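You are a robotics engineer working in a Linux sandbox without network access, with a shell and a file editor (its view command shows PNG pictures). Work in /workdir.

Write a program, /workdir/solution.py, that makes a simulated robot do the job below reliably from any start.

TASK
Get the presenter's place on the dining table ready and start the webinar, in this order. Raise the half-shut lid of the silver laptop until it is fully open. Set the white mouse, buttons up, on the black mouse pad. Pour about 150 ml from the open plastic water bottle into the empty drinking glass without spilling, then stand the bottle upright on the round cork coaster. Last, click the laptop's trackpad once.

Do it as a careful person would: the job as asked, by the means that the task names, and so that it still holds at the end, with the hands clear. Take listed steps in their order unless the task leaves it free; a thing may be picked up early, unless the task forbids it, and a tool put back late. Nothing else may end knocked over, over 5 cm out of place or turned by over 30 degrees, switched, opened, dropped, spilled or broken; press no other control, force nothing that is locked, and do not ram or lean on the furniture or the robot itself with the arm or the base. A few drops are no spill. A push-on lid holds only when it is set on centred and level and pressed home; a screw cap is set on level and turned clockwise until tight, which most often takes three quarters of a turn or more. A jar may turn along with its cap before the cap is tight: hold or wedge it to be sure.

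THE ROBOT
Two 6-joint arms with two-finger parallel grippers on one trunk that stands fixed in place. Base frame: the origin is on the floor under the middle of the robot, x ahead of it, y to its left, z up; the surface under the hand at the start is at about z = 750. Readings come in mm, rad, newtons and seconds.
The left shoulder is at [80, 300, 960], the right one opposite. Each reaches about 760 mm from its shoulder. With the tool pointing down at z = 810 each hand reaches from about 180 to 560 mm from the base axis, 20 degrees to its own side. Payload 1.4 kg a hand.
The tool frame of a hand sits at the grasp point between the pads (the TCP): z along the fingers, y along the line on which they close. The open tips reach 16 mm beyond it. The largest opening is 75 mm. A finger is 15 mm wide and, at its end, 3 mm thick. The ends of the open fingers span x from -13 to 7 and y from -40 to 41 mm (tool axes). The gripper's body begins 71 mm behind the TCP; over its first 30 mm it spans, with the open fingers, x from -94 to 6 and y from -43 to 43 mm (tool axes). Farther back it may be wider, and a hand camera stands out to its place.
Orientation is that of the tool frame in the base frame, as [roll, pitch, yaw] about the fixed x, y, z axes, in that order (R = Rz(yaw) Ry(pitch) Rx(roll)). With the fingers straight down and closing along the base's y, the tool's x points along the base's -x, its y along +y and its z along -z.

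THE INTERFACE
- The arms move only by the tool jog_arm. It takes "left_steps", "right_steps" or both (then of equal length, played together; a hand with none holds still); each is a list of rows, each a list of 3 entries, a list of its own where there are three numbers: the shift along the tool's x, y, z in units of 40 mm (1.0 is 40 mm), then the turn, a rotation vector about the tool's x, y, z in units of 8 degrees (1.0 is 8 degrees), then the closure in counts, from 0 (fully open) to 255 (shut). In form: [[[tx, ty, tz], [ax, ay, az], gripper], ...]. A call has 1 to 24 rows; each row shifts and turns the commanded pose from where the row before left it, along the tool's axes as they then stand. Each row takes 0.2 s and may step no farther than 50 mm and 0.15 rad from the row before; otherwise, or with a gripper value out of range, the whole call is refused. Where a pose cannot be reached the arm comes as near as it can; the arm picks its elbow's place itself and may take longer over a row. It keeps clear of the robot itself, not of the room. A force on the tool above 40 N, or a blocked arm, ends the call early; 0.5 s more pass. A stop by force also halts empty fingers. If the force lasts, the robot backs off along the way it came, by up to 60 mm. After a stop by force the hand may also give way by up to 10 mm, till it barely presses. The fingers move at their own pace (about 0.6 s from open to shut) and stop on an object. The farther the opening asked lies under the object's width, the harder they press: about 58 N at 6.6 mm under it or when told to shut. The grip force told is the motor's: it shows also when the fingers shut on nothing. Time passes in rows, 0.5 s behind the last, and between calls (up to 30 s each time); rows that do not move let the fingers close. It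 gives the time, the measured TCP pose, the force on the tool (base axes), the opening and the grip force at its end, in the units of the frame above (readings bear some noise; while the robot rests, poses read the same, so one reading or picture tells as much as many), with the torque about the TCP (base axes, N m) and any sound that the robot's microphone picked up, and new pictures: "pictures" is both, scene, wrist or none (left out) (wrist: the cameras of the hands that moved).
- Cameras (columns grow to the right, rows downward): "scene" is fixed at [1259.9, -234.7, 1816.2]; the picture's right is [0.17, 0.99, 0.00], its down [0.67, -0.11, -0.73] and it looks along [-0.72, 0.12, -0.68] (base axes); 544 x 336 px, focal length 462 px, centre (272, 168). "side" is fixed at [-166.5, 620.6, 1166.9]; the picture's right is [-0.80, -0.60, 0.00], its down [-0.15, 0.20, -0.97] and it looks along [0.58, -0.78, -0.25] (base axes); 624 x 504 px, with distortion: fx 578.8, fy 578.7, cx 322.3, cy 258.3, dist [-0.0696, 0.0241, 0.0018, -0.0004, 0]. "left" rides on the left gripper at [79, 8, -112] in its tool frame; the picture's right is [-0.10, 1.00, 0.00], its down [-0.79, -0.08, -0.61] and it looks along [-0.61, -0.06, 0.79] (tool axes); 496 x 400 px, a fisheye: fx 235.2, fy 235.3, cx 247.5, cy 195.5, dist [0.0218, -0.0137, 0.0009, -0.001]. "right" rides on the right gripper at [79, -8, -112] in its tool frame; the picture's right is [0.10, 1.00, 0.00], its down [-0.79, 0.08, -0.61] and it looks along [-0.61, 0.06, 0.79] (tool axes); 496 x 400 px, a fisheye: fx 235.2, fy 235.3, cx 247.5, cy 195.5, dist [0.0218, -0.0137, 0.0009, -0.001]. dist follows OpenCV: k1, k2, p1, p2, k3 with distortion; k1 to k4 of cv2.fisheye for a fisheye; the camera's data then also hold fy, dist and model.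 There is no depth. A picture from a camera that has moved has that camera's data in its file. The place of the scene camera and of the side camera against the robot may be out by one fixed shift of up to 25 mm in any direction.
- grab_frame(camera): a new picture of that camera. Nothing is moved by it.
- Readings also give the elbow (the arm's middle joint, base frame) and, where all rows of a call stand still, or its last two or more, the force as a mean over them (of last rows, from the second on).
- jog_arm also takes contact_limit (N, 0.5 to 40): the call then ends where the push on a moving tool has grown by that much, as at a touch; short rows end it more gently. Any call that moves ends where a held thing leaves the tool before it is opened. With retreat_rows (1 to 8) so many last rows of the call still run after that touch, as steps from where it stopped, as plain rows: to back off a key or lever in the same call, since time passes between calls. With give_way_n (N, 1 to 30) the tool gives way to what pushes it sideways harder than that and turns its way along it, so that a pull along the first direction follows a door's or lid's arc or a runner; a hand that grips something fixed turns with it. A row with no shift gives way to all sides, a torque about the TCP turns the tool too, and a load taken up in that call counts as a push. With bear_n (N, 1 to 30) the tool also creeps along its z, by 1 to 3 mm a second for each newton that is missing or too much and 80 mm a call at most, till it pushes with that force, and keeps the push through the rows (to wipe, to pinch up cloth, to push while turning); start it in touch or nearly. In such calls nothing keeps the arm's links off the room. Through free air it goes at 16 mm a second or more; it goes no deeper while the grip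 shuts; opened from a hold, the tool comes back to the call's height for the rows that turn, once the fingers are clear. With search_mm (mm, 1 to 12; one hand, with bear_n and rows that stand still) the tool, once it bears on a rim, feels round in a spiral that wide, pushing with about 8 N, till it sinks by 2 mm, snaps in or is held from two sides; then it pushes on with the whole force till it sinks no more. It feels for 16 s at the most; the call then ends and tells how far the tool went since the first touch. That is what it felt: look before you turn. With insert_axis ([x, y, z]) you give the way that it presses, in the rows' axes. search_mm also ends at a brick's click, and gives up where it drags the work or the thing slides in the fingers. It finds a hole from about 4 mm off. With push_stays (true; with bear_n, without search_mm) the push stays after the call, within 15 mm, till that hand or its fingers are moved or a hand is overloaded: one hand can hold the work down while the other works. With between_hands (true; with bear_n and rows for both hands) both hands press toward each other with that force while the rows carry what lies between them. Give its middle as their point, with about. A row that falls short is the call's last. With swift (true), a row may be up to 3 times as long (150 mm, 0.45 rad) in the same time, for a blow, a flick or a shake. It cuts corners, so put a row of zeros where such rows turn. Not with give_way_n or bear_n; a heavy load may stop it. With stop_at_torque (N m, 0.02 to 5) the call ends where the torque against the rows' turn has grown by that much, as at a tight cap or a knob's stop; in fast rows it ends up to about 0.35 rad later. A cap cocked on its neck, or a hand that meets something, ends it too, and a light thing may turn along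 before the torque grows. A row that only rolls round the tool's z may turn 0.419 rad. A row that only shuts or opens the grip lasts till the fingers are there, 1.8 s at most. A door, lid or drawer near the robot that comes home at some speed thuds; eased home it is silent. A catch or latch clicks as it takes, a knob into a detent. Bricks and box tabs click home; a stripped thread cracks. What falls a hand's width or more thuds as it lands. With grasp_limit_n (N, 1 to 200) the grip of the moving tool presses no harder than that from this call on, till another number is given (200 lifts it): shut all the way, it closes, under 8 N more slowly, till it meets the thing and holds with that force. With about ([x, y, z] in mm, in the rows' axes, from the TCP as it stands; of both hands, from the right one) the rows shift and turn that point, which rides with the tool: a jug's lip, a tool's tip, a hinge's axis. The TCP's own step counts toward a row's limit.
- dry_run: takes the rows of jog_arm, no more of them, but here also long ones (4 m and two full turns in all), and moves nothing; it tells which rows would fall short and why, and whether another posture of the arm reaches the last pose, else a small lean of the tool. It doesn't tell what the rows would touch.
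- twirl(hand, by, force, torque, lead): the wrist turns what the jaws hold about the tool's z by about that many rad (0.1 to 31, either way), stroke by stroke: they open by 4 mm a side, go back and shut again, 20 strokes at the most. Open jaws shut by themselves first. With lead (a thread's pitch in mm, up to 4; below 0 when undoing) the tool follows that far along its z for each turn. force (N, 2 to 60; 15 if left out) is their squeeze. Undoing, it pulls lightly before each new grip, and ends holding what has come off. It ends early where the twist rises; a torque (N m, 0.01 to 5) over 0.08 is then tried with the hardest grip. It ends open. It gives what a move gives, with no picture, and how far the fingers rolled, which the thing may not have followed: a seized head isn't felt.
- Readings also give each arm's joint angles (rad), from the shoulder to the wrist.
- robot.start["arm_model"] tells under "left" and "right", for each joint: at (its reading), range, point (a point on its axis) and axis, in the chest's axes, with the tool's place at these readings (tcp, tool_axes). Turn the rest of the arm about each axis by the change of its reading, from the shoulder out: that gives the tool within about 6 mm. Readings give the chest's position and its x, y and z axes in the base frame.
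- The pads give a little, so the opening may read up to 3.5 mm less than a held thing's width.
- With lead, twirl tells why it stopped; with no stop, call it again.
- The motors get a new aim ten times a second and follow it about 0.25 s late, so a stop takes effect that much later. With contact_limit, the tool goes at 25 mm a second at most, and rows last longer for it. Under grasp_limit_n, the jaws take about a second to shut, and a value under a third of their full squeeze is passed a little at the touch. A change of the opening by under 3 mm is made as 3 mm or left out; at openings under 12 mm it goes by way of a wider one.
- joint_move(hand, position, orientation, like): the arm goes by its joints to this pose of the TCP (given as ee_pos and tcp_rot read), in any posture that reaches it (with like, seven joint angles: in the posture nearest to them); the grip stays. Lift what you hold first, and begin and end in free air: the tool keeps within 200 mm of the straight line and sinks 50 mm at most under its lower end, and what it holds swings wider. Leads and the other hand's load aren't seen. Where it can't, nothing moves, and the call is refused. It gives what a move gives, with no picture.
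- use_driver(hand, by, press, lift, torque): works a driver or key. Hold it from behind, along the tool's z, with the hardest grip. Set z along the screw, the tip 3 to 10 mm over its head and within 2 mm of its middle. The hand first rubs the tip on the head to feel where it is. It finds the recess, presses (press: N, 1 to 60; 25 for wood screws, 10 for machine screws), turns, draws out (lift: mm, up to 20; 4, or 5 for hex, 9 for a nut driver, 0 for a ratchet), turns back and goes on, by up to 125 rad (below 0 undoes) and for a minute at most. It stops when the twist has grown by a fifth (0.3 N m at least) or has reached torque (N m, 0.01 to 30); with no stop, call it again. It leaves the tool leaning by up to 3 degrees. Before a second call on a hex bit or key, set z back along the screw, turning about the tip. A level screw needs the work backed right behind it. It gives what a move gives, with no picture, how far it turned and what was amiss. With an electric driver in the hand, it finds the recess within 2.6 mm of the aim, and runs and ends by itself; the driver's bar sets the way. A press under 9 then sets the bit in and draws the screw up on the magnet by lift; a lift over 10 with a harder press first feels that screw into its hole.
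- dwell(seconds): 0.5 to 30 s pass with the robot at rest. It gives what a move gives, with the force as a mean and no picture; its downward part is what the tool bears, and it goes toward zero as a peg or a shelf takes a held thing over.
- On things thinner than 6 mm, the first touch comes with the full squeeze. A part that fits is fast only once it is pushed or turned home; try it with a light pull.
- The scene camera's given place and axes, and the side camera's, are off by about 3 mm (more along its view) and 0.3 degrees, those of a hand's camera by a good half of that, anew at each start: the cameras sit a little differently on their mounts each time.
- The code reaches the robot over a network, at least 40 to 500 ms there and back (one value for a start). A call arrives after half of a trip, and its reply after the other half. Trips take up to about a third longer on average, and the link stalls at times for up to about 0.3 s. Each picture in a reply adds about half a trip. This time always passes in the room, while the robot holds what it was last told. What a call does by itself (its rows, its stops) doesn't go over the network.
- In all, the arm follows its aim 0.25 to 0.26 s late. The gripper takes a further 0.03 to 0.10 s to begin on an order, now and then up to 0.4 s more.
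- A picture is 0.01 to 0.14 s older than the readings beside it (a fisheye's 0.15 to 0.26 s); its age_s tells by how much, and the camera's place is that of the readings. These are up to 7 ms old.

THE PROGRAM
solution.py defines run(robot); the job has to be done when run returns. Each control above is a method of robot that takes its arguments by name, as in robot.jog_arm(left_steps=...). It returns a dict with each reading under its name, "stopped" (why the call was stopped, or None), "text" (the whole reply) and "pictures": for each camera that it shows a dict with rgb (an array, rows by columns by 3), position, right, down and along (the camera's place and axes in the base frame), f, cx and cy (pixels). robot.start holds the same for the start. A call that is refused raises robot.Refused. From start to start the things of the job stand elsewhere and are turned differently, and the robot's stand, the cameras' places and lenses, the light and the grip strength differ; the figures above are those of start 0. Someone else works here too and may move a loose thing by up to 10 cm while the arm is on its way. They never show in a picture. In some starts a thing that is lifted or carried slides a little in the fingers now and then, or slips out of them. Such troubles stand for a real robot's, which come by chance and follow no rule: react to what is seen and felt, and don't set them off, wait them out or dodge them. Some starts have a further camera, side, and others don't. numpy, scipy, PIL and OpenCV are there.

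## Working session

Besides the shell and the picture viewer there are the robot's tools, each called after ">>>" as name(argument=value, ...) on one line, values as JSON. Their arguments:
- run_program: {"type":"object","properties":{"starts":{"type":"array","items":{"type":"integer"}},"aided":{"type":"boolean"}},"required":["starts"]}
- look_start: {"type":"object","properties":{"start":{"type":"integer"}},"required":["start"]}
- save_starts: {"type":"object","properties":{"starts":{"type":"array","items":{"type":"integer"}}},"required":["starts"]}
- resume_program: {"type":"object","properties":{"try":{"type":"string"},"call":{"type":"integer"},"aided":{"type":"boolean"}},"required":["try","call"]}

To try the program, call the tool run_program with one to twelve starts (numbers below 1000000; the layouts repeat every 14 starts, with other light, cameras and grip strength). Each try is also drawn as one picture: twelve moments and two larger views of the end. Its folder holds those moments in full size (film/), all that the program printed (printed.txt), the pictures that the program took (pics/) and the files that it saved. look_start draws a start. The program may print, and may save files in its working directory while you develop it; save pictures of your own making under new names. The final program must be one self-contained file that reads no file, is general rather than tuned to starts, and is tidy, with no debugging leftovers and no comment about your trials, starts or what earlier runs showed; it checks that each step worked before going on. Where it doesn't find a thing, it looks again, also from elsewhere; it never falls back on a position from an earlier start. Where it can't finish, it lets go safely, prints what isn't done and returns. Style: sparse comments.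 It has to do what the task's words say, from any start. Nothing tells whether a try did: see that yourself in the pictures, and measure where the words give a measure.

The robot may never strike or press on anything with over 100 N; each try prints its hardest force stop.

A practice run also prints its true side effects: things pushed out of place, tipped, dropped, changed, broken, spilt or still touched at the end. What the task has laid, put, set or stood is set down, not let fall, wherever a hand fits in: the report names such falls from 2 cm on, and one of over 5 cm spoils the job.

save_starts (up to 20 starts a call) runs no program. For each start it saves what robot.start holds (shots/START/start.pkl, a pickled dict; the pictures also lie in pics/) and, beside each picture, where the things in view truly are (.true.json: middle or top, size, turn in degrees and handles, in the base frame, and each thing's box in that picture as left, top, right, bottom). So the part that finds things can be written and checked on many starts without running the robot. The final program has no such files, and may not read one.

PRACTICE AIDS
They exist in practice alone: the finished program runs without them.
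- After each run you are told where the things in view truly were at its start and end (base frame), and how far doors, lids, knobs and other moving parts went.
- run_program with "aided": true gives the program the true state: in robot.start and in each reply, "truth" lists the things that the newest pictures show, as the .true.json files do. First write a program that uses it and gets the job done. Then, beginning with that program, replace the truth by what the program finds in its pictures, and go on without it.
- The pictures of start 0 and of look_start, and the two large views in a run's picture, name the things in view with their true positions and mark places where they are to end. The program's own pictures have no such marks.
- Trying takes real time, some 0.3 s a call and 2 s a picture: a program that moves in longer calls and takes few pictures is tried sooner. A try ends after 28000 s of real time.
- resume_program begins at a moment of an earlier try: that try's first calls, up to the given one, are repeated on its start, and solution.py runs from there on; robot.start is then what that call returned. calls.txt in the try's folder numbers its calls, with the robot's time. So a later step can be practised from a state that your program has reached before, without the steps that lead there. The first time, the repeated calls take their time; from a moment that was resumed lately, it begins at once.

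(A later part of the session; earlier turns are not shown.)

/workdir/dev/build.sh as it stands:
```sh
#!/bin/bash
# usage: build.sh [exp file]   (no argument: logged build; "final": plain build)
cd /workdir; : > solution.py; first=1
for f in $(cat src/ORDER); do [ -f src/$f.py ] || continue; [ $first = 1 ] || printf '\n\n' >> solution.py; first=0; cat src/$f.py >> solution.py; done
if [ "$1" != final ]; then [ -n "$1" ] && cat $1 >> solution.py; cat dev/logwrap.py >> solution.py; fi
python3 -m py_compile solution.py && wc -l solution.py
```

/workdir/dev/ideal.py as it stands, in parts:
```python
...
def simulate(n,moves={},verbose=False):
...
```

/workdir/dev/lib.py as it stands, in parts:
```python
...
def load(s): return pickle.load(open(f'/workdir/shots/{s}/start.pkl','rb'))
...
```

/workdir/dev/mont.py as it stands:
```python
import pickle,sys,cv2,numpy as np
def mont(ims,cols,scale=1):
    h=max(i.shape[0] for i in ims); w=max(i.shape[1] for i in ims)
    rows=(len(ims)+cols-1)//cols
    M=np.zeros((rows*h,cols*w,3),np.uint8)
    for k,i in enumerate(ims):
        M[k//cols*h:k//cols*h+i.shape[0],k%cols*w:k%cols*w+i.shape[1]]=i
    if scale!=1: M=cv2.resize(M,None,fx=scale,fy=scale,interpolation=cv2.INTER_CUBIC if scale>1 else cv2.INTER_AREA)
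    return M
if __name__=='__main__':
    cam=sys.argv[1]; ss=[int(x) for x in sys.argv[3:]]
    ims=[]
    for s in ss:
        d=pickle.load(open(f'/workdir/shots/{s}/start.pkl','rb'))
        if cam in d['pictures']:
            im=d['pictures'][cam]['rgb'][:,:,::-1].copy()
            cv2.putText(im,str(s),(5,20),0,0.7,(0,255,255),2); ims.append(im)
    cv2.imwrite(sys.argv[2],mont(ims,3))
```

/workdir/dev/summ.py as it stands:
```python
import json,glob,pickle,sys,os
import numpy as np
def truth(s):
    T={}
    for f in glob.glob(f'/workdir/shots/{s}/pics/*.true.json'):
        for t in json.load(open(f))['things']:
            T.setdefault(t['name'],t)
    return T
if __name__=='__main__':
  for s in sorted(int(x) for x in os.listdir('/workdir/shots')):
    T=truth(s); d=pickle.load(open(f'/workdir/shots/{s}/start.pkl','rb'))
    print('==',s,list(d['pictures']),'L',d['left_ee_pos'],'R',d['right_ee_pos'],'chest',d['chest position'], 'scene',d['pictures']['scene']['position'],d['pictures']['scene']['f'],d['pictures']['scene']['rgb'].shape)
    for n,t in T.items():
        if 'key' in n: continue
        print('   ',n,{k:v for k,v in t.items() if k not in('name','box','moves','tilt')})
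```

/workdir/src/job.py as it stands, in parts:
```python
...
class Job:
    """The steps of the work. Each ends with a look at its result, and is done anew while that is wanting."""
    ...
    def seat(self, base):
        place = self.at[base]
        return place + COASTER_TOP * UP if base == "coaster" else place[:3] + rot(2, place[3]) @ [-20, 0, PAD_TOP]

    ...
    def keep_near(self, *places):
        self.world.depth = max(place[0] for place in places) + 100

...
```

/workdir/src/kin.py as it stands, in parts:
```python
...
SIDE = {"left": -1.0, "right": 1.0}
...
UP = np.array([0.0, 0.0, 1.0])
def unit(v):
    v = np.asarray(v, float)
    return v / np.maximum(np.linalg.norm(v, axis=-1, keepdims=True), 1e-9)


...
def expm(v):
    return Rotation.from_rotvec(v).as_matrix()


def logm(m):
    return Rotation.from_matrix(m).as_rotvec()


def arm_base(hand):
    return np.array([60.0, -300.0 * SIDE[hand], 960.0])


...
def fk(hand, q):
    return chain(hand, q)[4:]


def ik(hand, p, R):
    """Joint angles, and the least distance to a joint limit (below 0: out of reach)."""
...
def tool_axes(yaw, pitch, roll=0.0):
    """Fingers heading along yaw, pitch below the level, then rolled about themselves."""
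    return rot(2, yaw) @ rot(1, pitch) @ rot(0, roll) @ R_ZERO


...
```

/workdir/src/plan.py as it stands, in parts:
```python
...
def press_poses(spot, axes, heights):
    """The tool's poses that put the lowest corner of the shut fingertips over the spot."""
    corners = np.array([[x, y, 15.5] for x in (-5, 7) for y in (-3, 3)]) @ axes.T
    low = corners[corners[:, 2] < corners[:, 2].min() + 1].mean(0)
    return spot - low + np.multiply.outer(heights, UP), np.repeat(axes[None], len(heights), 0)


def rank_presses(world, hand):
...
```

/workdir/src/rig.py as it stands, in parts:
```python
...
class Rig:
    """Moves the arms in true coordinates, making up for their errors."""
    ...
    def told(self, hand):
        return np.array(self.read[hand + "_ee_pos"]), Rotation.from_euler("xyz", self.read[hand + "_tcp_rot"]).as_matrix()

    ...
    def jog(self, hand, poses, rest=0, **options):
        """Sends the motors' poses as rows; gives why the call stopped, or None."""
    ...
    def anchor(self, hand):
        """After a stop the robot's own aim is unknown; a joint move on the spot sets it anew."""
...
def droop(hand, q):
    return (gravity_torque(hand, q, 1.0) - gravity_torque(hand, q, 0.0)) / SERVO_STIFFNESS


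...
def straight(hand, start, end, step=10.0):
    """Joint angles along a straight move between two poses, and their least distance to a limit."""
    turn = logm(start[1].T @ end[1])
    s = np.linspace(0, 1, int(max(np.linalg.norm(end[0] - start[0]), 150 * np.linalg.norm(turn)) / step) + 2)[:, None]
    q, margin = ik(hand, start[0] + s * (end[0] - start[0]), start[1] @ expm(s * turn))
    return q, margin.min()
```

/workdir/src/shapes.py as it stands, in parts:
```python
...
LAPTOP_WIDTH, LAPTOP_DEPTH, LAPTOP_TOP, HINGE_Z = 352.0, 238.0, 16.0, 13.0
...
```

```bash
cd /workdir; python3 - <<'E'
import pickle,numpy as np
L=pickle.load(open('runs/016_start28/log.pkl','rb'))
print(L[33][2]['text'][:900]); print(L[30][2]['text'][:900])
L=pickle.load(open('runs/013_start28/log.pkl','rb'))
for t in L[0][2]['truth']: print(t)
E
ls runs/013_start28 runs/016_start28; cat dev/lib.py
```

```text
time_s: 379.1
left_ee_pos: [645.7, 148.8, 805.3]
left_tcp_rot: [-3.121, 0.887, 2.991]
left_contact_force: [2.0, -1.1, -0.8]
left_wrist_torque: [0.05, -0.04, 0.0]
left_finger_gap: 0.0
left_grasp_force: 0.1
left_joint angles: [0.267, 0.92, 0.0, 1.428, -0.089, 1.639, 0.073]
left_elbow: [281.9, 239.1, 1120.1]
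right_ee_pos: [260.5, -321.4, 1062.9]
right_tcp_rot: [-3.128, 0.524, 3.05]
right_contact_force: [0.3, -0.7, 1.2]
right_wrist_torque: [0.02, -0.01, 0.0]
right_finger_gap: 75.0
right_grasp_force: 0.0
right_joint angles: [-0.096, -0.517, 0.0, 1.904, 1.23, 1.583, -0.003]
right_elbow: [-50.0, -289.0, 1190.0]
left joints allow a turn about the tool's z of: [2.094, -1.92]
chest position: [0.0, 0.0, 959.9]
chest axes: [[1.0, 0.0, 0.0], [0.0, 1.0, 0.0], [0.0, 0.0, 1.0]]
heard: click
stops so far: 1, the hardest at 40 N
stopped in row 5 (left hand): the force on the tool passed its limit at 40 N 
time_s: 375.4
left_ee_pos: [638.8, 135.7, 799.6]
left_tcp_rot: [-3.115, 0.896, 2.887]
left_contact_force: [4.1, -1.4, 5.3]
left_wrist_torque: [-0.02, 0.07, -0.01]
left_finger_gap: 0.0
left_grasp_force: 44.5
left_joint angles: [0.272, 0.916, 0.0, 1.466, -0.136, 1.559, 0.012]
left_elbow: [281.0, 237.9, 1121.2]
right_ee_pos: [260.4, -321.5, 1062.9]
right_tcp_rot: [-3.128, 0.524, 3.049]
right_contact_force: [0.8, -0.7, -0.2]
right_wrist_torque: [0.0, -0.02, 0.04]
right_finger_gap: 75.0
right_grasp_force: 0.1
right_joint angles: [-0.096, -0.517, 0.0, 1.904, 1.23, 1.583, -0.003]
right_elbow: [-50.0, -289.0, 1190.0]
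left joints allow a turn about the tool's z of: [2.094, -2.094]
chest position: [-0.1, 0.0, 959.9]
chest axes: [[1.0, 0.0, 0.0001], [0.0, 1.0, 0.0], [-0.0001, 0.0, 1.0]]
heard: click, click
{'name': 'laptop lid', 'centre': [596.0, 61.0, 847.0], 'handles': [[640.0, 139.0, 935.0]], 'moves': 'turns', 'axis': [0.87, -0.49, 0.0], 'pivot': [560.0, -4.0, 763.0], 'now': 44.8, 'shut_open': [0.0, 105.0]}
{'name': 'computer mouse', 'centre': [275.0, -55.0, 764.0], 'size': [58.0, 102.0, 27.0], 'yaw': -47.0, 'tilt': 0, 'foot_top_z': [750.0, 777.0]}
{'name': 'mouse pad', 'centre': [324.0, 152.0, 762.0], 'size': [209.0, 247.0, 24.0], 'yaw': 0.0, 'tilt': 0, 'foot_top_z': [750.0, 774.0]}
{'name': 'water bottle', 'centre': [566.0, -298.0, 856.0], 'size': [64.0, 64.0, 213.0], 'yaw': -83.0, 'tilt': 0, 'foot_top_z': [750.0, 963.0]}
{'name': 'drinking glass', 'centre': [282.0, -175.0, 805.0], 'size': [72.0, 70.0, 110.0], 'yaw': 102.0, 'tilt': 0, 'foot_top_z': [750.0, 860.0]}
{'name': 'cork coaster', 'centre': [371.0, -409.0, 753.0], 'size': [100.0, 100.0, 6.0], 'yaw': -109.0, 'tilt': 0, 'foot_top_z': [750.0, 756.0]}
{'name': 'trackpad', 'centre': [651.0, 159.0, 765.0], 'handles': [[651.0, 159.0, 766.0]], 'moves': 'slides', 'axis': [0.0, 0.0, -1.0], 'now': -0.0, 'shut_open': [0.0, 1.0]}
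{'name': 'enter key', 'centre': [493.0, 128.0, 764.0], 'handles': [[493.0, 128.0, 766.0]], 'moves': 'slides', 'axis': [0.0, 0.0, -1.0], 'now': -0.0, 'shut_open': [0.0, 2.0]}
{'name': 'backslash key', 'centre': [478.0, 115.0, 764.0], 'handles': [[478.0, 115.0, 766.0]], 'moves': 'slides', 'axis': [0.0, 0.0, -1.0], 'now': -0.0, 'shut_open': [0.0, 2.0]}
{'name': 'lid', 'centre': [550.0, -450.0, 756.0], 'size': [32.0, 32.0, 13.0], 'yaw': 0.0, 'tilt': 0, 'foot_top_z': [750.0, 763.0]}
{'name': 'right bracket key', 'centre': [495.0, 105.0, 764.0], 'handles': [[495.0, 105.0, 766.0]], 'moves': 'slides', 'axis': [0.0, 0.0, -1.0], 'now': -0.0, 'shut_open': [0.0, 2.0]}
{'name': 'delete key', 'centre': [473.0, 95.0, 764.0], 'handles': [[473.0, 95.0, 766.0]], 'moves': 'slides', 'axis': [0.0, 0.0, -1.0], 'now': -0.0, 'shut_open': [0.0, 2.0]}
{'name': 'power key', 'centre': [460.0, 83.0, 764.0], 'handles': [[460.0, 83.0, 766.0]], 'moves': 'slides', 'axis': [0.0, 0.0, -1.0], 'now': -0.0, 'shut_open': [0.0, 2.0]}
{'name': 'left bracket key', 'centre': [511.0, 96.0, 764.0], 'handles': [[511.0, 96.0, 766.0]], 'moves': 'slides', 'axis': [0.0, 0.0, -1.0], 'now': -0.0, 'shut_open': [0.0, 2.0]}
{'name': 'equals key', 'centre': [494.0, 84.0, 764.0], 'handles': [[494.0, 84.0, 766.0]], 'moves': 'slides', 'axis': [0.0, 0.0, -1.0], 'now': -0.0, 'shut_open': [0.0, 2.0]}
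{'name': 'louder key', 'centre': [478.0, 73.0, 764.0], 'handles': [[478.0, 73.0, 766.0]], 'moves': 'slides', 'axis': [0.0, 0.0, -1.0], 'now': -0.0, 'shut_open': [0.0, 2.0]}
runs/013_start28:
calls.txt
film
film.png
log.pkl
notes.pkl
pics
printed.txt
solution.py
trace.txt

runs/016_start28:
calls.txt
film
film.png
log.pkl
notes.pkl
printed.txt
solution.py
trace.txt
import sys,pickle,json,glob,os,time
for f in open('/workdir/src/ORDER').read().split():
    if os.path.exists(f'/workdir/src/{f}.py'): exec(compile(open(f'/workdir/src/{f}.py').read(),f'/workdir/src/{f}.py','exec'))
np.set_printoptions(precision=3,suppress=True,linewidth=200)
sys.path.insert(0,'/workdir/dev')
from summ import truth
from mont import mont
def load(s): return pickle.load(open(f'/workdir/shots/{s}/start.pkl','rb'))
def draw(im,v,P,col=(0,255,0),sc=1,closed=False,dots=False):
    uv=(v.project(P)+0.5)*sc-0.5
    if dots:
        for p in uv.reshape(-1,2): cv2.circle(im,tuple(int(x) for x in np.round(p)),1,col,-1)
    else: cv2.polylines(im,[np.round(uv*16).astype(np.int32)],closed,col,1,cv2.LINE_AA,4)
def circ(c,r,z,n=48):
    a=np.linspace(0,2*np.pi,n); return np.stack([c[0]+r*np.cos(a),c[1]+r*np.sin(a),np.full(n,z)],-1)
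def draw_truth(im,v,T,sc=1):
    if 'cork coaster' in T: draw(im,v,circ(T['cork coaster']['centre'],50,756),sc=sc)
    if 'water bottle' in T:
        c=T['water bottle']['centre']
        for r,z in((32,755),(14,963)): draw(im,v,circ(c,r,z),sc=sc)
    if 'drinking glass' in T:
        c=T['drinking glass']['centre']
        for r,z in((28,750),(35.5,860)): draw(im,v,circ(c,r,z),sc=sc)
    if 'computer mouse' in T:
        t=T['computer mouse'];R=rot(2,np.radians(t['yaw']));draw(im,v,np.array([[-29,-51,0],[29,-51,0],[29,51,0],[-29,51,0]])@R.T+t['centre'],sc=sc,closed=True)
    if 'laptop lid' in T:
        t=T['laptop lid'];a=unit(t['axis']);n=np.cross(UP,a);an=np.radians(t['now']);e=n*np.cos(an)+UP*np.sin(an);p=np.array(t['pivot'])
        def rect(e,p):
            c=[p-176*a,p+176*a,p+176*a+243*e,p-176*a+243*e,p-176*a]
            return np.concatenate([np.linspace(c[i],c[i+1],20) for i in range(4)])
        draw(im,v,rect(e,p),sc=sc);draw(im,v,rect(n,p+[0,0,3]),sc=sc)
def load_views(run):
    log=pickle.load(open(f'/workdir/runs/{run}/log.pkl','rb'));V=[];last=None
    for n,(name,k,r) in enumerate(log):
        if 'left_joint angles' in r: last=r
        for c,p in r.get('pictures',{}).items():
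            if c in SIDE:
                v=View(p,c,from_reading(c,last[c+'_joint angles']),0.45 if last[c+'_grasp_force']>5 and c=='right' and last[c+'_finger_gap']>40 else 0.,last[c+'_finger_gap'])
            else: v=View(p)
            v.name=c;v.truth=r.get('truth');v.reading=last;v.call=n
            V.append(v)
    return V
def bgr(v,sc=1,gamma=1):
    im=v.rgb[:,:,::-1].copy()
    if gamma!=1: im=(255*(im/255.)**gamma).astype(np.uint8)
    return cv2.resize(im,None,fx=sc,fy=sc,interpolation=cv2.INTER_CUBIC) if sc!=1 else im
class FakeRobot:
    def __init__(s,n): s.start=load(n)
def laptop_from(t):
    return Laptop(t['pivot'][0],t['pivot'][1],np.arctan2(t['axis'][1],t['axis'][0]),np.radians(t['now']))
def fake_world(s,after=True):
    g=Rig(FakeRobot(s));W=World(g);T=truth(s)
    W.laptop=laptop_from(T['laptop lid']);c=lambda n:np.r_[T[n]['centre'][:2],750.]
    W.bottle,W.glass,W.coaster,W.pad=c('water bottle'),c('drinking glass'),c('cork coaster'),c('mouse pad')
    W.mouse=np.r_[c('computer mouse'),np.radians(T['computer mouse']['yaw']+90)]
    L=W.laptop;c=L.hinge+311*L.along-84*L.front;W.clutter=[(c,120,1150)]
    if after: W.laptop=Laptop(*L.state[:3],LID_OPEN);W.mouse[:2]=W.pad[:2]
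    for h in SIDE:
        q=np.array([-0.3*SIDE[h],-0.5,1.95,1.2,0,0]);p,R=fk(h,q);g.read=dict(g.read);g.read[h+'_joint angles']=to_reading(h,q);g.read[h+'_ee_pos']=p;g.read[h+'_tcp_rot']=Rotation.from_matrix(R).as_euler('xyz')
    return W
```

```bash
cd /workdir; grep -n "click" runs/01[01]_*/printed.txt | cut -c1-900; python3 - <<'E'
import pickle,numpy as np
for r in ('013_start28','013_start31','013_start38','010_start0','010_start9'):
    L=pickle.load(open(f'runs/{r}/log.pkl','rb'))
    for i,(n,k,x) in enumerate(L):
        if x.get('heard'): print(r,i,x['heard'],x['left_tcp_rot'],x['right_tcp_rot'],[round(40*np.linalg.norm(y[0])) for y in k.get('left_steps') or k.get('right_steps')])
E
cat > /tmp/pp.py <<'E'
exec(open('/workdir/dev/ideal.py').read().split("if __name__")[0])
import io,contextlib
for n in map(int,sys.argv[1:]):
    def click(job):
        w=job.world;L=w.laptop
        job.keep_near(*(L.hinge + end * LAPTOP_WIDTH / 2 * L.along + LAPTOP_DEPTH * L.front for end in (-1, 1)))
        for h in SIDE:
            r=rank_presses(w,h)
            if not r: print(n,h,'none');continue
            s,spot,ax=r[0];P,R=press_poses(spot,ax,np.array([0.]));q=ik(h,P[0],R[0])[0];d=droop(h,q)
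            print(n,h,round(s),'dist',round(np.linalg.norm((spot-arm_base(h))[:2])),'pitch',round(np.degrees(np.arcsin(-ax[2,2]))),'max',max(round(np.degrees(np.arcsin(-a[2,2]))) for s_,_,a in r if s_>s-15),'q',q.round(2),'perkg',(fk(h,q+0.5*d)[0]-fk(h,q-0.5*d)[0]).round())
        job.clicked=True
    Job.click=click
    with contextlib.redirect_stdout(io.StringIO()) as o:
        Job.pour=lambda j:(setattr(j,'level',62),j.at.__setitem__('bottle',j.seat('coaster')))
        simulate(n)
    print('\n'.join(o.getvalue().split('\n')[:2]))
E
export OMP_NUM_THREADS=1 OPENBLAS_NUM_THREADS=1; (python3 /tmp/pp.py 0 1 2 3 4 5 6 >/tmp/o1 & python3 /tmp/pp.py 7 8 9 10 11 12 13 >/tmp/o2; wait); cat /tmp/o1 /tmp/o2
```

```text
013_start28 292 click, click [-3.117, 0.937, 2.937] [-3.128, 0.52, 3.049] [8, 8, 8, 8, 8, 8, 0, 0]
013_start31 317 click, click [3.079, 0.723, 2.869] [-3.129, 0.464, 3.101] [8, 8, 8, 8, 8, 8, 0, 0]
013_start31 318 click [3.089, 0.644, 2.876] [-3.129, 0.464, 3.101] [19, 19, 19, 19, 19, 19, 0]
013_start38 318 click, click [-3.119, 0.653, 3.095] [3.123, 0.492, 3.032] [8, 8, 8, 8, 8, 8, 0, 0]
010_start0 102 click [2.561, 0.525, 1.986] [3.138, 0.503, 2.841] [4, 0, 0]
0 left 56 dist 608 pitch 48 max 72 q [-0.24  1.03  1.22  0.16 -0.    0.  ] perkg [-51.  12. -73.]
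0 right -38 dist 737 pitch 30 max 36 q [ 0.62  1.47  0.7  -0.08  0.07  1.53] perkg [ -39.  -33. -127.]
1 left 57 dist 544 pitch 66 max 90 q [ 0.18  1.03  1.09  0.61  0.   -0.  ] perkg [-36.  -6. -48.]
1 right none
2 left 58 dist 543 pitch 66 max 90 q [-0.08  1.02  1.1   0.6   0.   -0.  ] perkg [-36.   3. -48.]
2 right none
3 left 57 dist 598 pitch 54 max 72 q [-0.15  1.07  1.08  0.36 -0.   -0.  ] perkg [-47.   7. -66.]
3 right none
4 left 55 dist 648 pitch 42 max 66 q [-0.08  1.12  1.14  0.04 -0.05 -0.74] perkg [-54.   9. -90.]
4 right none
5 left 55 dist 648 pitch 42 max 66 q [-0.08  1.12  1.14  0.04 -0.05 -0.74] perkg [-54.   9. -90.]
5 right none
6 left 56 dist 608 pitch 48 max 72 q [-0.24  1.03  1.22  0.16 -0.    0.  ] perkg [-51.  12. -73.]
6 right -38 dist 737 pitch 30 max 36 q [ 0.62  1.47  0.7  -0.08  0.07  1.53] perkg [ -39.  -33. -127.]
7 left 55 dist 643 pitch 42 max 66 q [-0.    1.1   1.19  0.02 -0.05 -0.74] perkg [-55.   5. -89.]
7 right none
8 left 57 dist 598 pitch 54 max 72 q [-0.15  1.07  1.08  0.36 -0.   -0.  ] perkg [-47.   7. -66.]
8 right none
9 left 53 dist 697 pitch 36 max 54 q [-0.19  1.31  0.83  0.06  0.05  0.75] perkg [ -55.    6. -106.]
9 right none
10 left 57 dist 593 pitch 54 max 78 q [-0.07  1.04  1.13  0.34  0.   -0.  ] perkg [-48.   3. -65.]
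10 right none
11 left 56 dist 608 pitch 48 max 72 q [-0.24  1.03  1.22  0.16 -0.    0.  ] perkg [-51.  12. -73.]
11 right -38 dist 737 pitch 30 max 36 q [ 0.62  1.47  0.7  -0.08  0.07  1.53] perkg [ -39.  -33. -127.]
12 left 55 dist 648 pitch 42 max 66 q [-0.08  1.12  1.14  0.04 -0.05 -0.74] perkg [-54.   9. -90.]
12 right none
13 left 55 dist 643 pitch 42 max 66 q [-0.    1.1   1.19  0.02 -0.05 -0.74] perkg [-55.   5. -89.]
13 right none
```

```bash
cd /workdir; cat > exp/e10.py <<'E'

def run(robot):
    robot.start=dict(robot.start,pictures=dict.fromkeys(('left','right')))
    g=Rig(robot);h='left';p,R=g.told(h);rng=np.random.default_rng(3)
    g.aim[h]=(p+[0,0,15],R);g.grip[h]=255;g.anchor(h)
    out={}
    def go(poses,rest=0,**o):
        a=g.aim[h];rows=[]
        for b in poses:
            n=int(max(np.linalg.norm(b[0]-a[0])/45,np.linalg.norm(logm(a[1].T@b[1]))/0.14))+1
            rows+=[(a[0]+s*(b[0]-a[0]),a[1]@expm(s*logm(a[1].T@b[1]))) for s in np.arange(1,n+1)/n];a=b
        return g.jog(h,rows,rest,**o)
    def line(b,step=15): return list(zip(*fk(h,straight(h,g.aim[h],b,step)[0][1:])))
    low=lambda R:press_poses(np.zeros(3),R,np.zeros(1))[0][0]
    spot=np.array([644,143,799.5])-low(R);yaw=np.arctan2(R[1,2],R[0,2])
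    for pitch in (39,52,64):
        zs=[]
        for i in range(61):
            kind='abcde'[i%5] if i else 'a'
            R2=tool_axes(yaw+rng.uniform(-0.1,0.1),np.radians(pitch+rng.uniform(-2,2)))
            q0,m=ik(h,spot+low(R2)+rng.uniform(-1,1,3)*[6,6,3],R2);d=droop(h,q0)
            at=lambda kg:fk(h,q0-kg*d);per=np.linalg.norm(at(0.5)[0]-at(-0.5)[0]);up=(at(0.5)[0]-at(-0.5)[0])[2]
            go(line(at(35/per)),1)
            if kind=='a': K=35/per-np.arange(1,16)*14/per;K=K[K>-0.8];s=go([at(k) for k in K])
            elif kind=='e':
                K=list(np.arange(28,-4,-7)/per);K+=[K[-1]-0.15,K[-1]-0.45,K[-1]-0.75];s=go([at(k) for k in K])
            else:
                go([at(k/per) for k in (24,14,6,2)],1)
                if g.read.get('heard'): kind+='early'
                if kind[0]=='b': K=[-0.4,-0.8];s=go([at(k) for k in K],1)
                if kind[0]=='c': K=[-0.2,-0.4,-0.6,-0.8];s=go([at(k) for k in K])
                if kind[0]=='d':
                    K=[0];s=g.jog(h,[],6,bear_n=6,insert_axis=(R2.T@unit(at(-0.5)[0]-at(0.5)[0])).tolist());g.adrift.add(h)
            c=(g.read.get('heard') or '').count('click');t=g.told(h)
            if c and not s: zs.append((t[0]-low(t[1]))[2]);spot[2]=np.median(zs)+0.5
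            if h in g.adrift: g.aim[h]=(t[0]+25*unit(at(0.5)[0]-at(-0.5)[0]),t[1]);g.anchor(h)
            else: go([at(k) for k in np.linspace(K[-1],35/per,4)[1:]])
            out.setdefault((pitch,kind),[]).append(f"{c}{'s' if s else ''}{'+' if g.read.get('heard') else ''}")
        print(pitch,m,spot,np.std(zs))
        for k in sorted(out): print(k,' '.join(out[k]))
        out.clear()
E
dev/build.sh exp/e10.py
```

```text
1798 solution.py
```

>>> resume_program(try="013_start28", call=291, aided=true)

```text
start 28: the program ran to its end; ended at 1154 s after 658 calls; force stops 68, the hardest at 40 N; side effects: trackpad is still touched; picture: runs/017_start28/film.png
truly, at the start (base frame, mm): laptop lid middle [596.0, 61.0, 847.0], turned to 44.8 degrees (shut 0.0, open 105.0); computer mouse middle [275.0, -55.0, 764.0], turned -47.0 degrees; mouse pad middle [324.0, 152.0, 762.0], turned 0.0 degrees; water bottle middle [566.0, -298.0, 856.0], turned -83.0 degrees; drinking glass middle [282.0, -175.0, 805.0], turned 102.0 degrees; cork coaster middle [371.0, -409.0, 753.0], turned -109.0 degrees; trackpad middle [651.0, 159.0, 765.0], slid to -0.0 (shut 0.0, open 1.0); enter key middle [493.0, 128.0, 764.0], slid to -0.0 (shut 0.0, open 2.0); backslash key middle [478.0, 115.0, 764.0], slid to -0.0 (shut 0.0, open 2.0); lid middle [550.0, -450.0, 756.0], turned 0.0 degrees; right bracket key middle [495.0, 105.0, 764.0], slid to -0.0 (shut 0.0, open 2.0); delete key middle [473.0, 95.0, 764.0], slid to -0.0 (shut 0.0, open 2.0); power key middle [460.0, 83.0, 764.0], slid to -0.0 (shut 0.0, open 2.0); left bracket key middle [511.0, 96.0, 764.0], slid to -0.0 (shut 0.0, open 2.0); equals key middle [494.0, 84.0, 764.0], slid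 to -0.0 (shut 0.0, open 2.0); louder key middle [478.0, 73.0, 764.0], slid to -0.0 (shut 0.0, open 2.0)
truly, at the end (base frame, mm): laptop lid middle [518.0, -74.0, 847.0], turned to 130.0 degrees (shut 0.0, open 105.0); computer mouse middle [319.0, 132.0, 768.0], turned -74.0 degrees; mouse pad middle [324.0, 152.0, 762.0], turned 0.0 degrees; water bottle middle [371.0, -410.0, 862.0], turned -53.0 degrees; drinking glass middle [282.0, -175.0, 805.0], turned 102.0 degrees; cork coaster middle [371.0, -409.0, 753.0], turned -109.0 degrees; trackpad middle [650.0, 155.0, 765.0], slid to 1.0 (shut 0.0, open 1.0); menu key middle [571.0, 124.0, 765.0], slid to -0.0 (shut 0.0, open 2.0); laptop middle [615.0, 95.0, 759.0], turned 150.0 degrees; space key middle [629.0, 90.0, 766.0], slid to -0.0 (shut 0.0, open 2.0); left arrow key middle [554.0, 133.0, 765.0], slid to -0.0 (shut 0.0, open 2.0); M key middle [582.0, 95.0, 766.0], slid to -0.0 (shut 0.0, open 2.0); N key middle [599.0, 85.0, 766.0], slid to -0.0 (shut 0.0, open 2.0); comma key middle [565.0, 105.0, 766.0], slid to -0.0 (shut 0.0, open 2.0); B key middle [615.0, 76.0, 766.0], slid to -0.0 (shut 0.0, open 2.0); period key middle [549.0, 114.0, 766.0], slid to -0.0 (shut 0.0, open 2.0)
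truly, parts that move: laptop lid turns from 0 (shut) to 105 (open) degrees: 44.8 at the start, 44.8 to 130 on the way, 130 at the end; trackpad slides from 0 (shut) to 1 (open) mm: -0 at the start, -0 to 1 on the way, 1 at the end; enter key slides from 0 (shut) to 2 (open) mm: -0 at the start, -0 to -0 on the way, -0 at the end; backslash key slides from 0 (shut) to 2 (open) mm: -0 at the start, -0 to -0 on the way, -0 at the end; right bracket key slides from 0 (shut) to 2 (open) mm: -0 at the start, -0 to -0 on the way, -0 at the end; delete key slides from 0 (shut) to 2 (open) mm: -0 at the start, -0 to -0 on the way, -0 at the end; power key slides from 0 (shut) to 2 (open) mm: -0 at the start, -0 to -0 on the way, -0 at the end; left bracket key slides from 0 (shut) to 2 (open) mm: -0 at the start, -0 to -0 on the way, -0 at the end
39 1.146101133320201 [650.9 141.2 783.4] 2.252900106096563
(39, 'a') 1 1 1 1 1 1 1 1 1 1 1 1 1
(39, 'b') 1 1 1 1 2 1 1 1 1 1 1
(39, 'bearly') 0
(39, 'c') 1 1 1 1 1 1 2 1 1 1 1 1
(39, 'd') 1 1 2 1 1 1 1 1 1 1 1 1
(39, 'e') 1 1 1 1 1 1 1 1 1 1 1 1
52 0.5068304039409687 [650.9 141.2 779. ] 1.6855358678324845
(52, 'a') 1 1 1 1 1 1 1 2 1 2 1 1 1
(52, 'b') 1 1 1 1 1 1 1s+ 1 1 1
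(52, 'bearly') 0 0
(52, 'c') 1 1 1 1 1 1 1 2 1 1 1 2
(52, 'd') 1 1 1 1 1 1 1 1 1 1 1
(52, 'dearly') 0
(52, 'e') 1 1 1 1 1 1 1 1 1 1 1 1
64 -0.4048491581040935 [650.9 141.2 775.5] 1.2514165758078286
(64, 'a') 1s+ 2+ 1+ 2+ 1+ 2+ 1+ 2s+ 1+ 1+ 1+ 1+ 1+
(64, 'b') 0+ 0s+ 0+ 0+ 0+ 0 1s+ 0 0+ 0+
(64, 'bearly') 1s+ 1s+
(64, 'c') 1s+
(64, 'cearly') 0 1s+ 2s+ 1s+ 1s+ 1s+ 0 0 0s 1s+ 1s+
(64, 'd') 0+ 0+ 0
(64, 'dearly') 0 1 1 0 0 0 0 0 0
(64, 'e') 1s+ 0s 0s 1s+ 1s+ 2s+ 1s+ 0s 0s 1s+ 0s 0s
```

View /workdir/runs/017_start28/film.png

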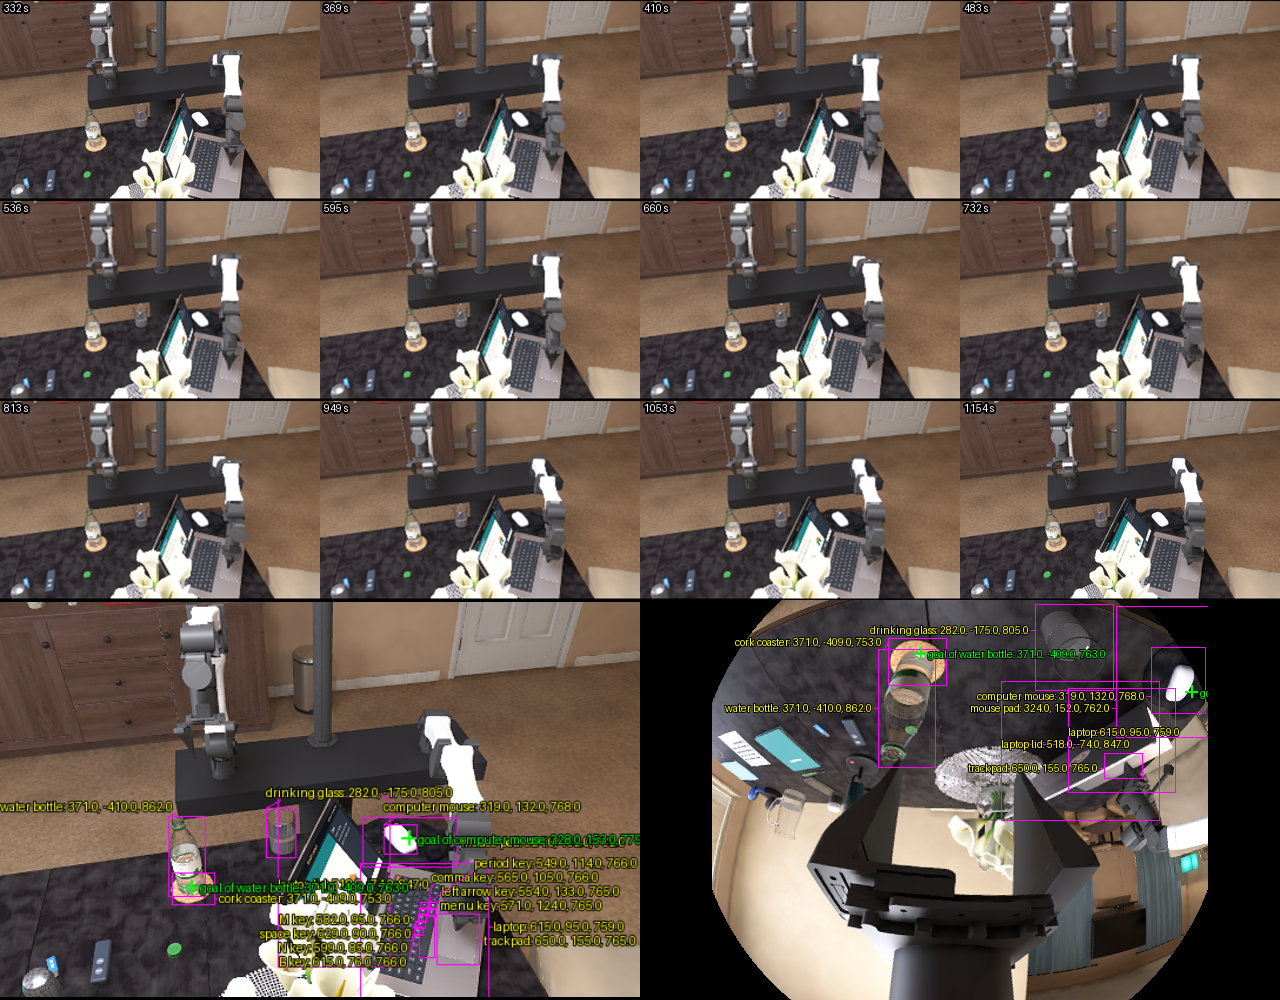

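```bash
cd /workdir; python3 - <<'E'
s=open('exp/e10.py').read()
a=s.index("    for pitch in (39,52,64)")
s=s[:a]+'''    for pitch in (36,44,52):
        zs=[]
        for i in range(121):
            kind='edfg'[i%4] if i else 'e'
            R2=tool_axes(yaw+rng.uniform(-0.1,0.1),np.radians(pitch+rng.uniform(-2,2)))
            dz=rng.uniform(-4,4)
            q0,m=ik(h,spot+low(R2)+rng.uniform(-1,1,3)*[6,6,0]+dz*UP,R2);d=droop(h,q0)
            at=lambda kg:fk(h,q0-kg*d);per=np.linalg.norm(at(0.5)[0]-at(-0.5)[0]);up=(at(0.5)[0]-at(-0.5)[0])[2]
            go(line(at(35/per)),1)
            if kind=='e':
                K=list(np.arange(28,-4,-7)/per);K+=[K[-1]-0.15,K[-1]-0.45,K[-1]-0.75];s=go([at(k) for k in K])
            elif kind=='f':
                K=list(np.arange(28,-8,-7)/per);K+=[K[-1]-0.15,K[-1]-0.45,K[-1]-0.75];s=go([at(k) for k in K])
            elif kind=='g':
                K=list(np.arange(28,-4,-7)/per);K+=[K[-1]-0.3,K[-1]-0.65];s=go([at(k) for k in K])
            else:
                go([at(k/per) for k in (24,16,12)],1)
                if g.read.get('heard'): kind+='early'
                K=[0];s=g.jog(h,[],6,bear_n=8,insert_axis=(R2.T@unit(at(-0.5)[0]-at(0.5)[0])).tolist());g.adrift.add(h)
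            c=(g.read.get('heard') or '').count('click');t=g.told(h)
            if c and not s: zs.append((t[0]-low(t[1]))[2]);spot[2]=np.median(zs)+0.5
            if h in g.adrift: g.aim[h]=(t[0]+25*unit(at(0.5)[0]-at(-0.5)[0]),t[1]);g.anchor(h)
            else: go([at(k) for k in np.linspace(K[-1],35/per,4)[1:]])
            o=f"{c}{'s' if s else ''}{'+' if g.read.get('heard') else ''}"
            out.setdefault((pitch,kind),[]).append('.' if o=='1' else f'{o}({dz:.0f})')
        print(pitch,m,spot,np.std(zs))
        for k in sorted(out): print(k,''.join(out[k]))
        out.clear()
'''
open('exp/e10.py','w').write(s)
E
dev/build.sh exp/e10.py
```

```text
1800 solution.py
```

>>> resume_program(try="013_start28", call=291)

```text
start 28: the program ran to its end; ended at 1988 s after 1180 calls; force stops 2, the hardest at 40 N; side effects: none; picture: runs/018_start28/film.png
truly, at the start (base frame, mm): laptop lid middle [596.0, 61.0, 847.0], turned to 44.8 degrees (shut 0.0, open 105.0); computer mouse middle [275.0, -55.0, 764.0], turned -47.0 degrees; mouse pad middle [324.0, 152.0, 762.0], turned 0.0 degrees; water bottle middle [566.0, -298.0, 856.0], turned -83.0 degrees; drinking glass middle [282.0, -175.0, 805.0], turned 102.0 degrees; cork coaster middle [371.0, -409.0, 753.0], turned -109.0 degrees; trackpad middle [651.0, 159.0, 765.0], slid to -0.0 (shut 0.0, open 1.0); enter key middle [493.0, 128.0, 764.0], slid to -0.0 (shut 0.0, open 2.0); backslash key middle [478.0, 115.0, 764.0], slid to -0.0 (shut 0.0, open 2.0); lid middle [550.0, -450.0, 756.0], turned 0.0 degrees; right bracket key middle [495.0, 105.0, 764.0], slid to -0.0 (shut 0.0, open 2.0); delete key middle [473.0, 95.0, 764.0], slid to -0.0 (shut 0.0, open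 2.0); power key middle [460.0, 83.0, 764.0], slid to -0.0 (shut 0.0, open 2.0); left bracket key middle [511.0, 96.0, 764.0], slid to -0.0 (shut 0.0, open 2.0); equals key middle [494.0, 84.0, 764.0], slid to -0.0 (shut 0.0, open 2.0); louder key middle [478.0, 73.0, 764.0], slid to -0.0 (shut 0.0, open 2.0)
truly, at the end (base frame, mm): laptop lid middle [521.0, -71.0, 850.0], turned to 128.0 degrees (shut 0.0, open 105.0); computer mouse middle [319.0, 132.0, 768.0], turned -74.0 degrees; mouse pad middle [324.0, 152.0, 762.0], turned 0.0 degrees; water bottle middle [371.0, -410.0, 862.0], turned -53.0 degrees; drinking glass middle [282.0, -175.0, 805.0], turned 102.0 degrees; cork coaster middle [371.0, -409.0, 753.0], turned -109.0 degrees; trackpad middle [651.0, 156.0, 766.0], slid to -0.0 (shut 0.0, open 1.0); space key middle [630.0, 91.0, 766.0], slid to -0.0 (shut 0.0, open 2.0); laptop middle [616.0, 95.0, 759.0], turned 150.0 degrees; B key middle [617.0, 77.0, 766.0], slid to -0.0 (shut 0.0, open 2.0); N key middle [600.0, 86.0, 766.0], slid to -0.0 (shut 0.0, open 2.0); V key middle [633.0, 67.0, 766.0], slid to -0.0 (shut 0.0, open 2.0); menu key middle [572.0, 124.0, 765.0], slid to -0.0 (shut 0.0, open 2.0); M key middle [583.0, 96.0, 766.0], slid to -0.0 (shut 0.0, open 2.0); C key middle [650.0, 58.0, 766.0], slid to -0.0 (shut 0.0, open 2.0); comma key middle [567.0, 105.0, 766.0], slid to -0.0 (shut 0.0, open 2.0)
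truly, parts that move: laptop lid turns from 0 (shut) to 105 (open) degrees: 44.8 at the start, 44.8 to 128 on the way, 128 at the end; trackpad slides from 0 (shut) to 1 (open) mm: -0 at the start, -0 to 1 on the way, -0 at the end; enter key slides from 0 (shut) to 2 (open) mm: -0 at the start, -0 to -0 on the way, -0 at the end; backslash key slides from 0 (shut) to 2 (open) mm: -0 at the start, -0 to -0 on the way, -0 at the end; right bracket key slides from 0 (shut) to 2 (open) mm: -0 at the start, -0 to -0 on the way, -0 at the end; delete key slides from 0 (shut) to 2 (open) mm: -0 at the start, -0 to -0 on the way, -0 at the end; power key slides from 0 (shut) to 2 (open) mm: -0 at the start, -0 to -0 on the way, -0 at the end; left bracket key slides from 0 (shut) to 2 (open) mm: -0 at the start, -0 to -0 on the way, -0 at the end
36 1.16007452772969 [650.9 141.2 784.7] 2.350588963403657
(36, 'd') ..0(0).0(-4).0(-3).0(2)0(2).0(3)...0(3)...0(0)0(2).0(-4).0(1)....0+(3)
(36, 'e') ...............................
(36, 'f') ..............................
(36, 'g') ..............................
44 1.0798518506044856 [650.9 141.2 782.3] 2.384167555197785
(44, 'd') ....2(-1)2(-3)......2(-1)...2(0)..2(2).....2(3)....
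(44, 'e') ...............................
(44, 'f') ....2(1)......2(1)..2(4)........2(1)....2(-2).
(44, 'g') ......1s(4)............2(-4)..2(3).2(-0).....
52 0.7118517441213347 [650.9 141.2 779.5] 2.1737081143215367
(52, 'd') ....2(0)...........2(0)...........2(3)
(52, 'dearly') .
(52, 'e') ............2(-3)2(2)...2(3)......2(-1)......
(52, 'f') ..2(2)...2(-0)2(4)..2(-2)....2(-0)..2(-2).2(0).........
(52, 'g') .2s(-1).....................2(2)......
```

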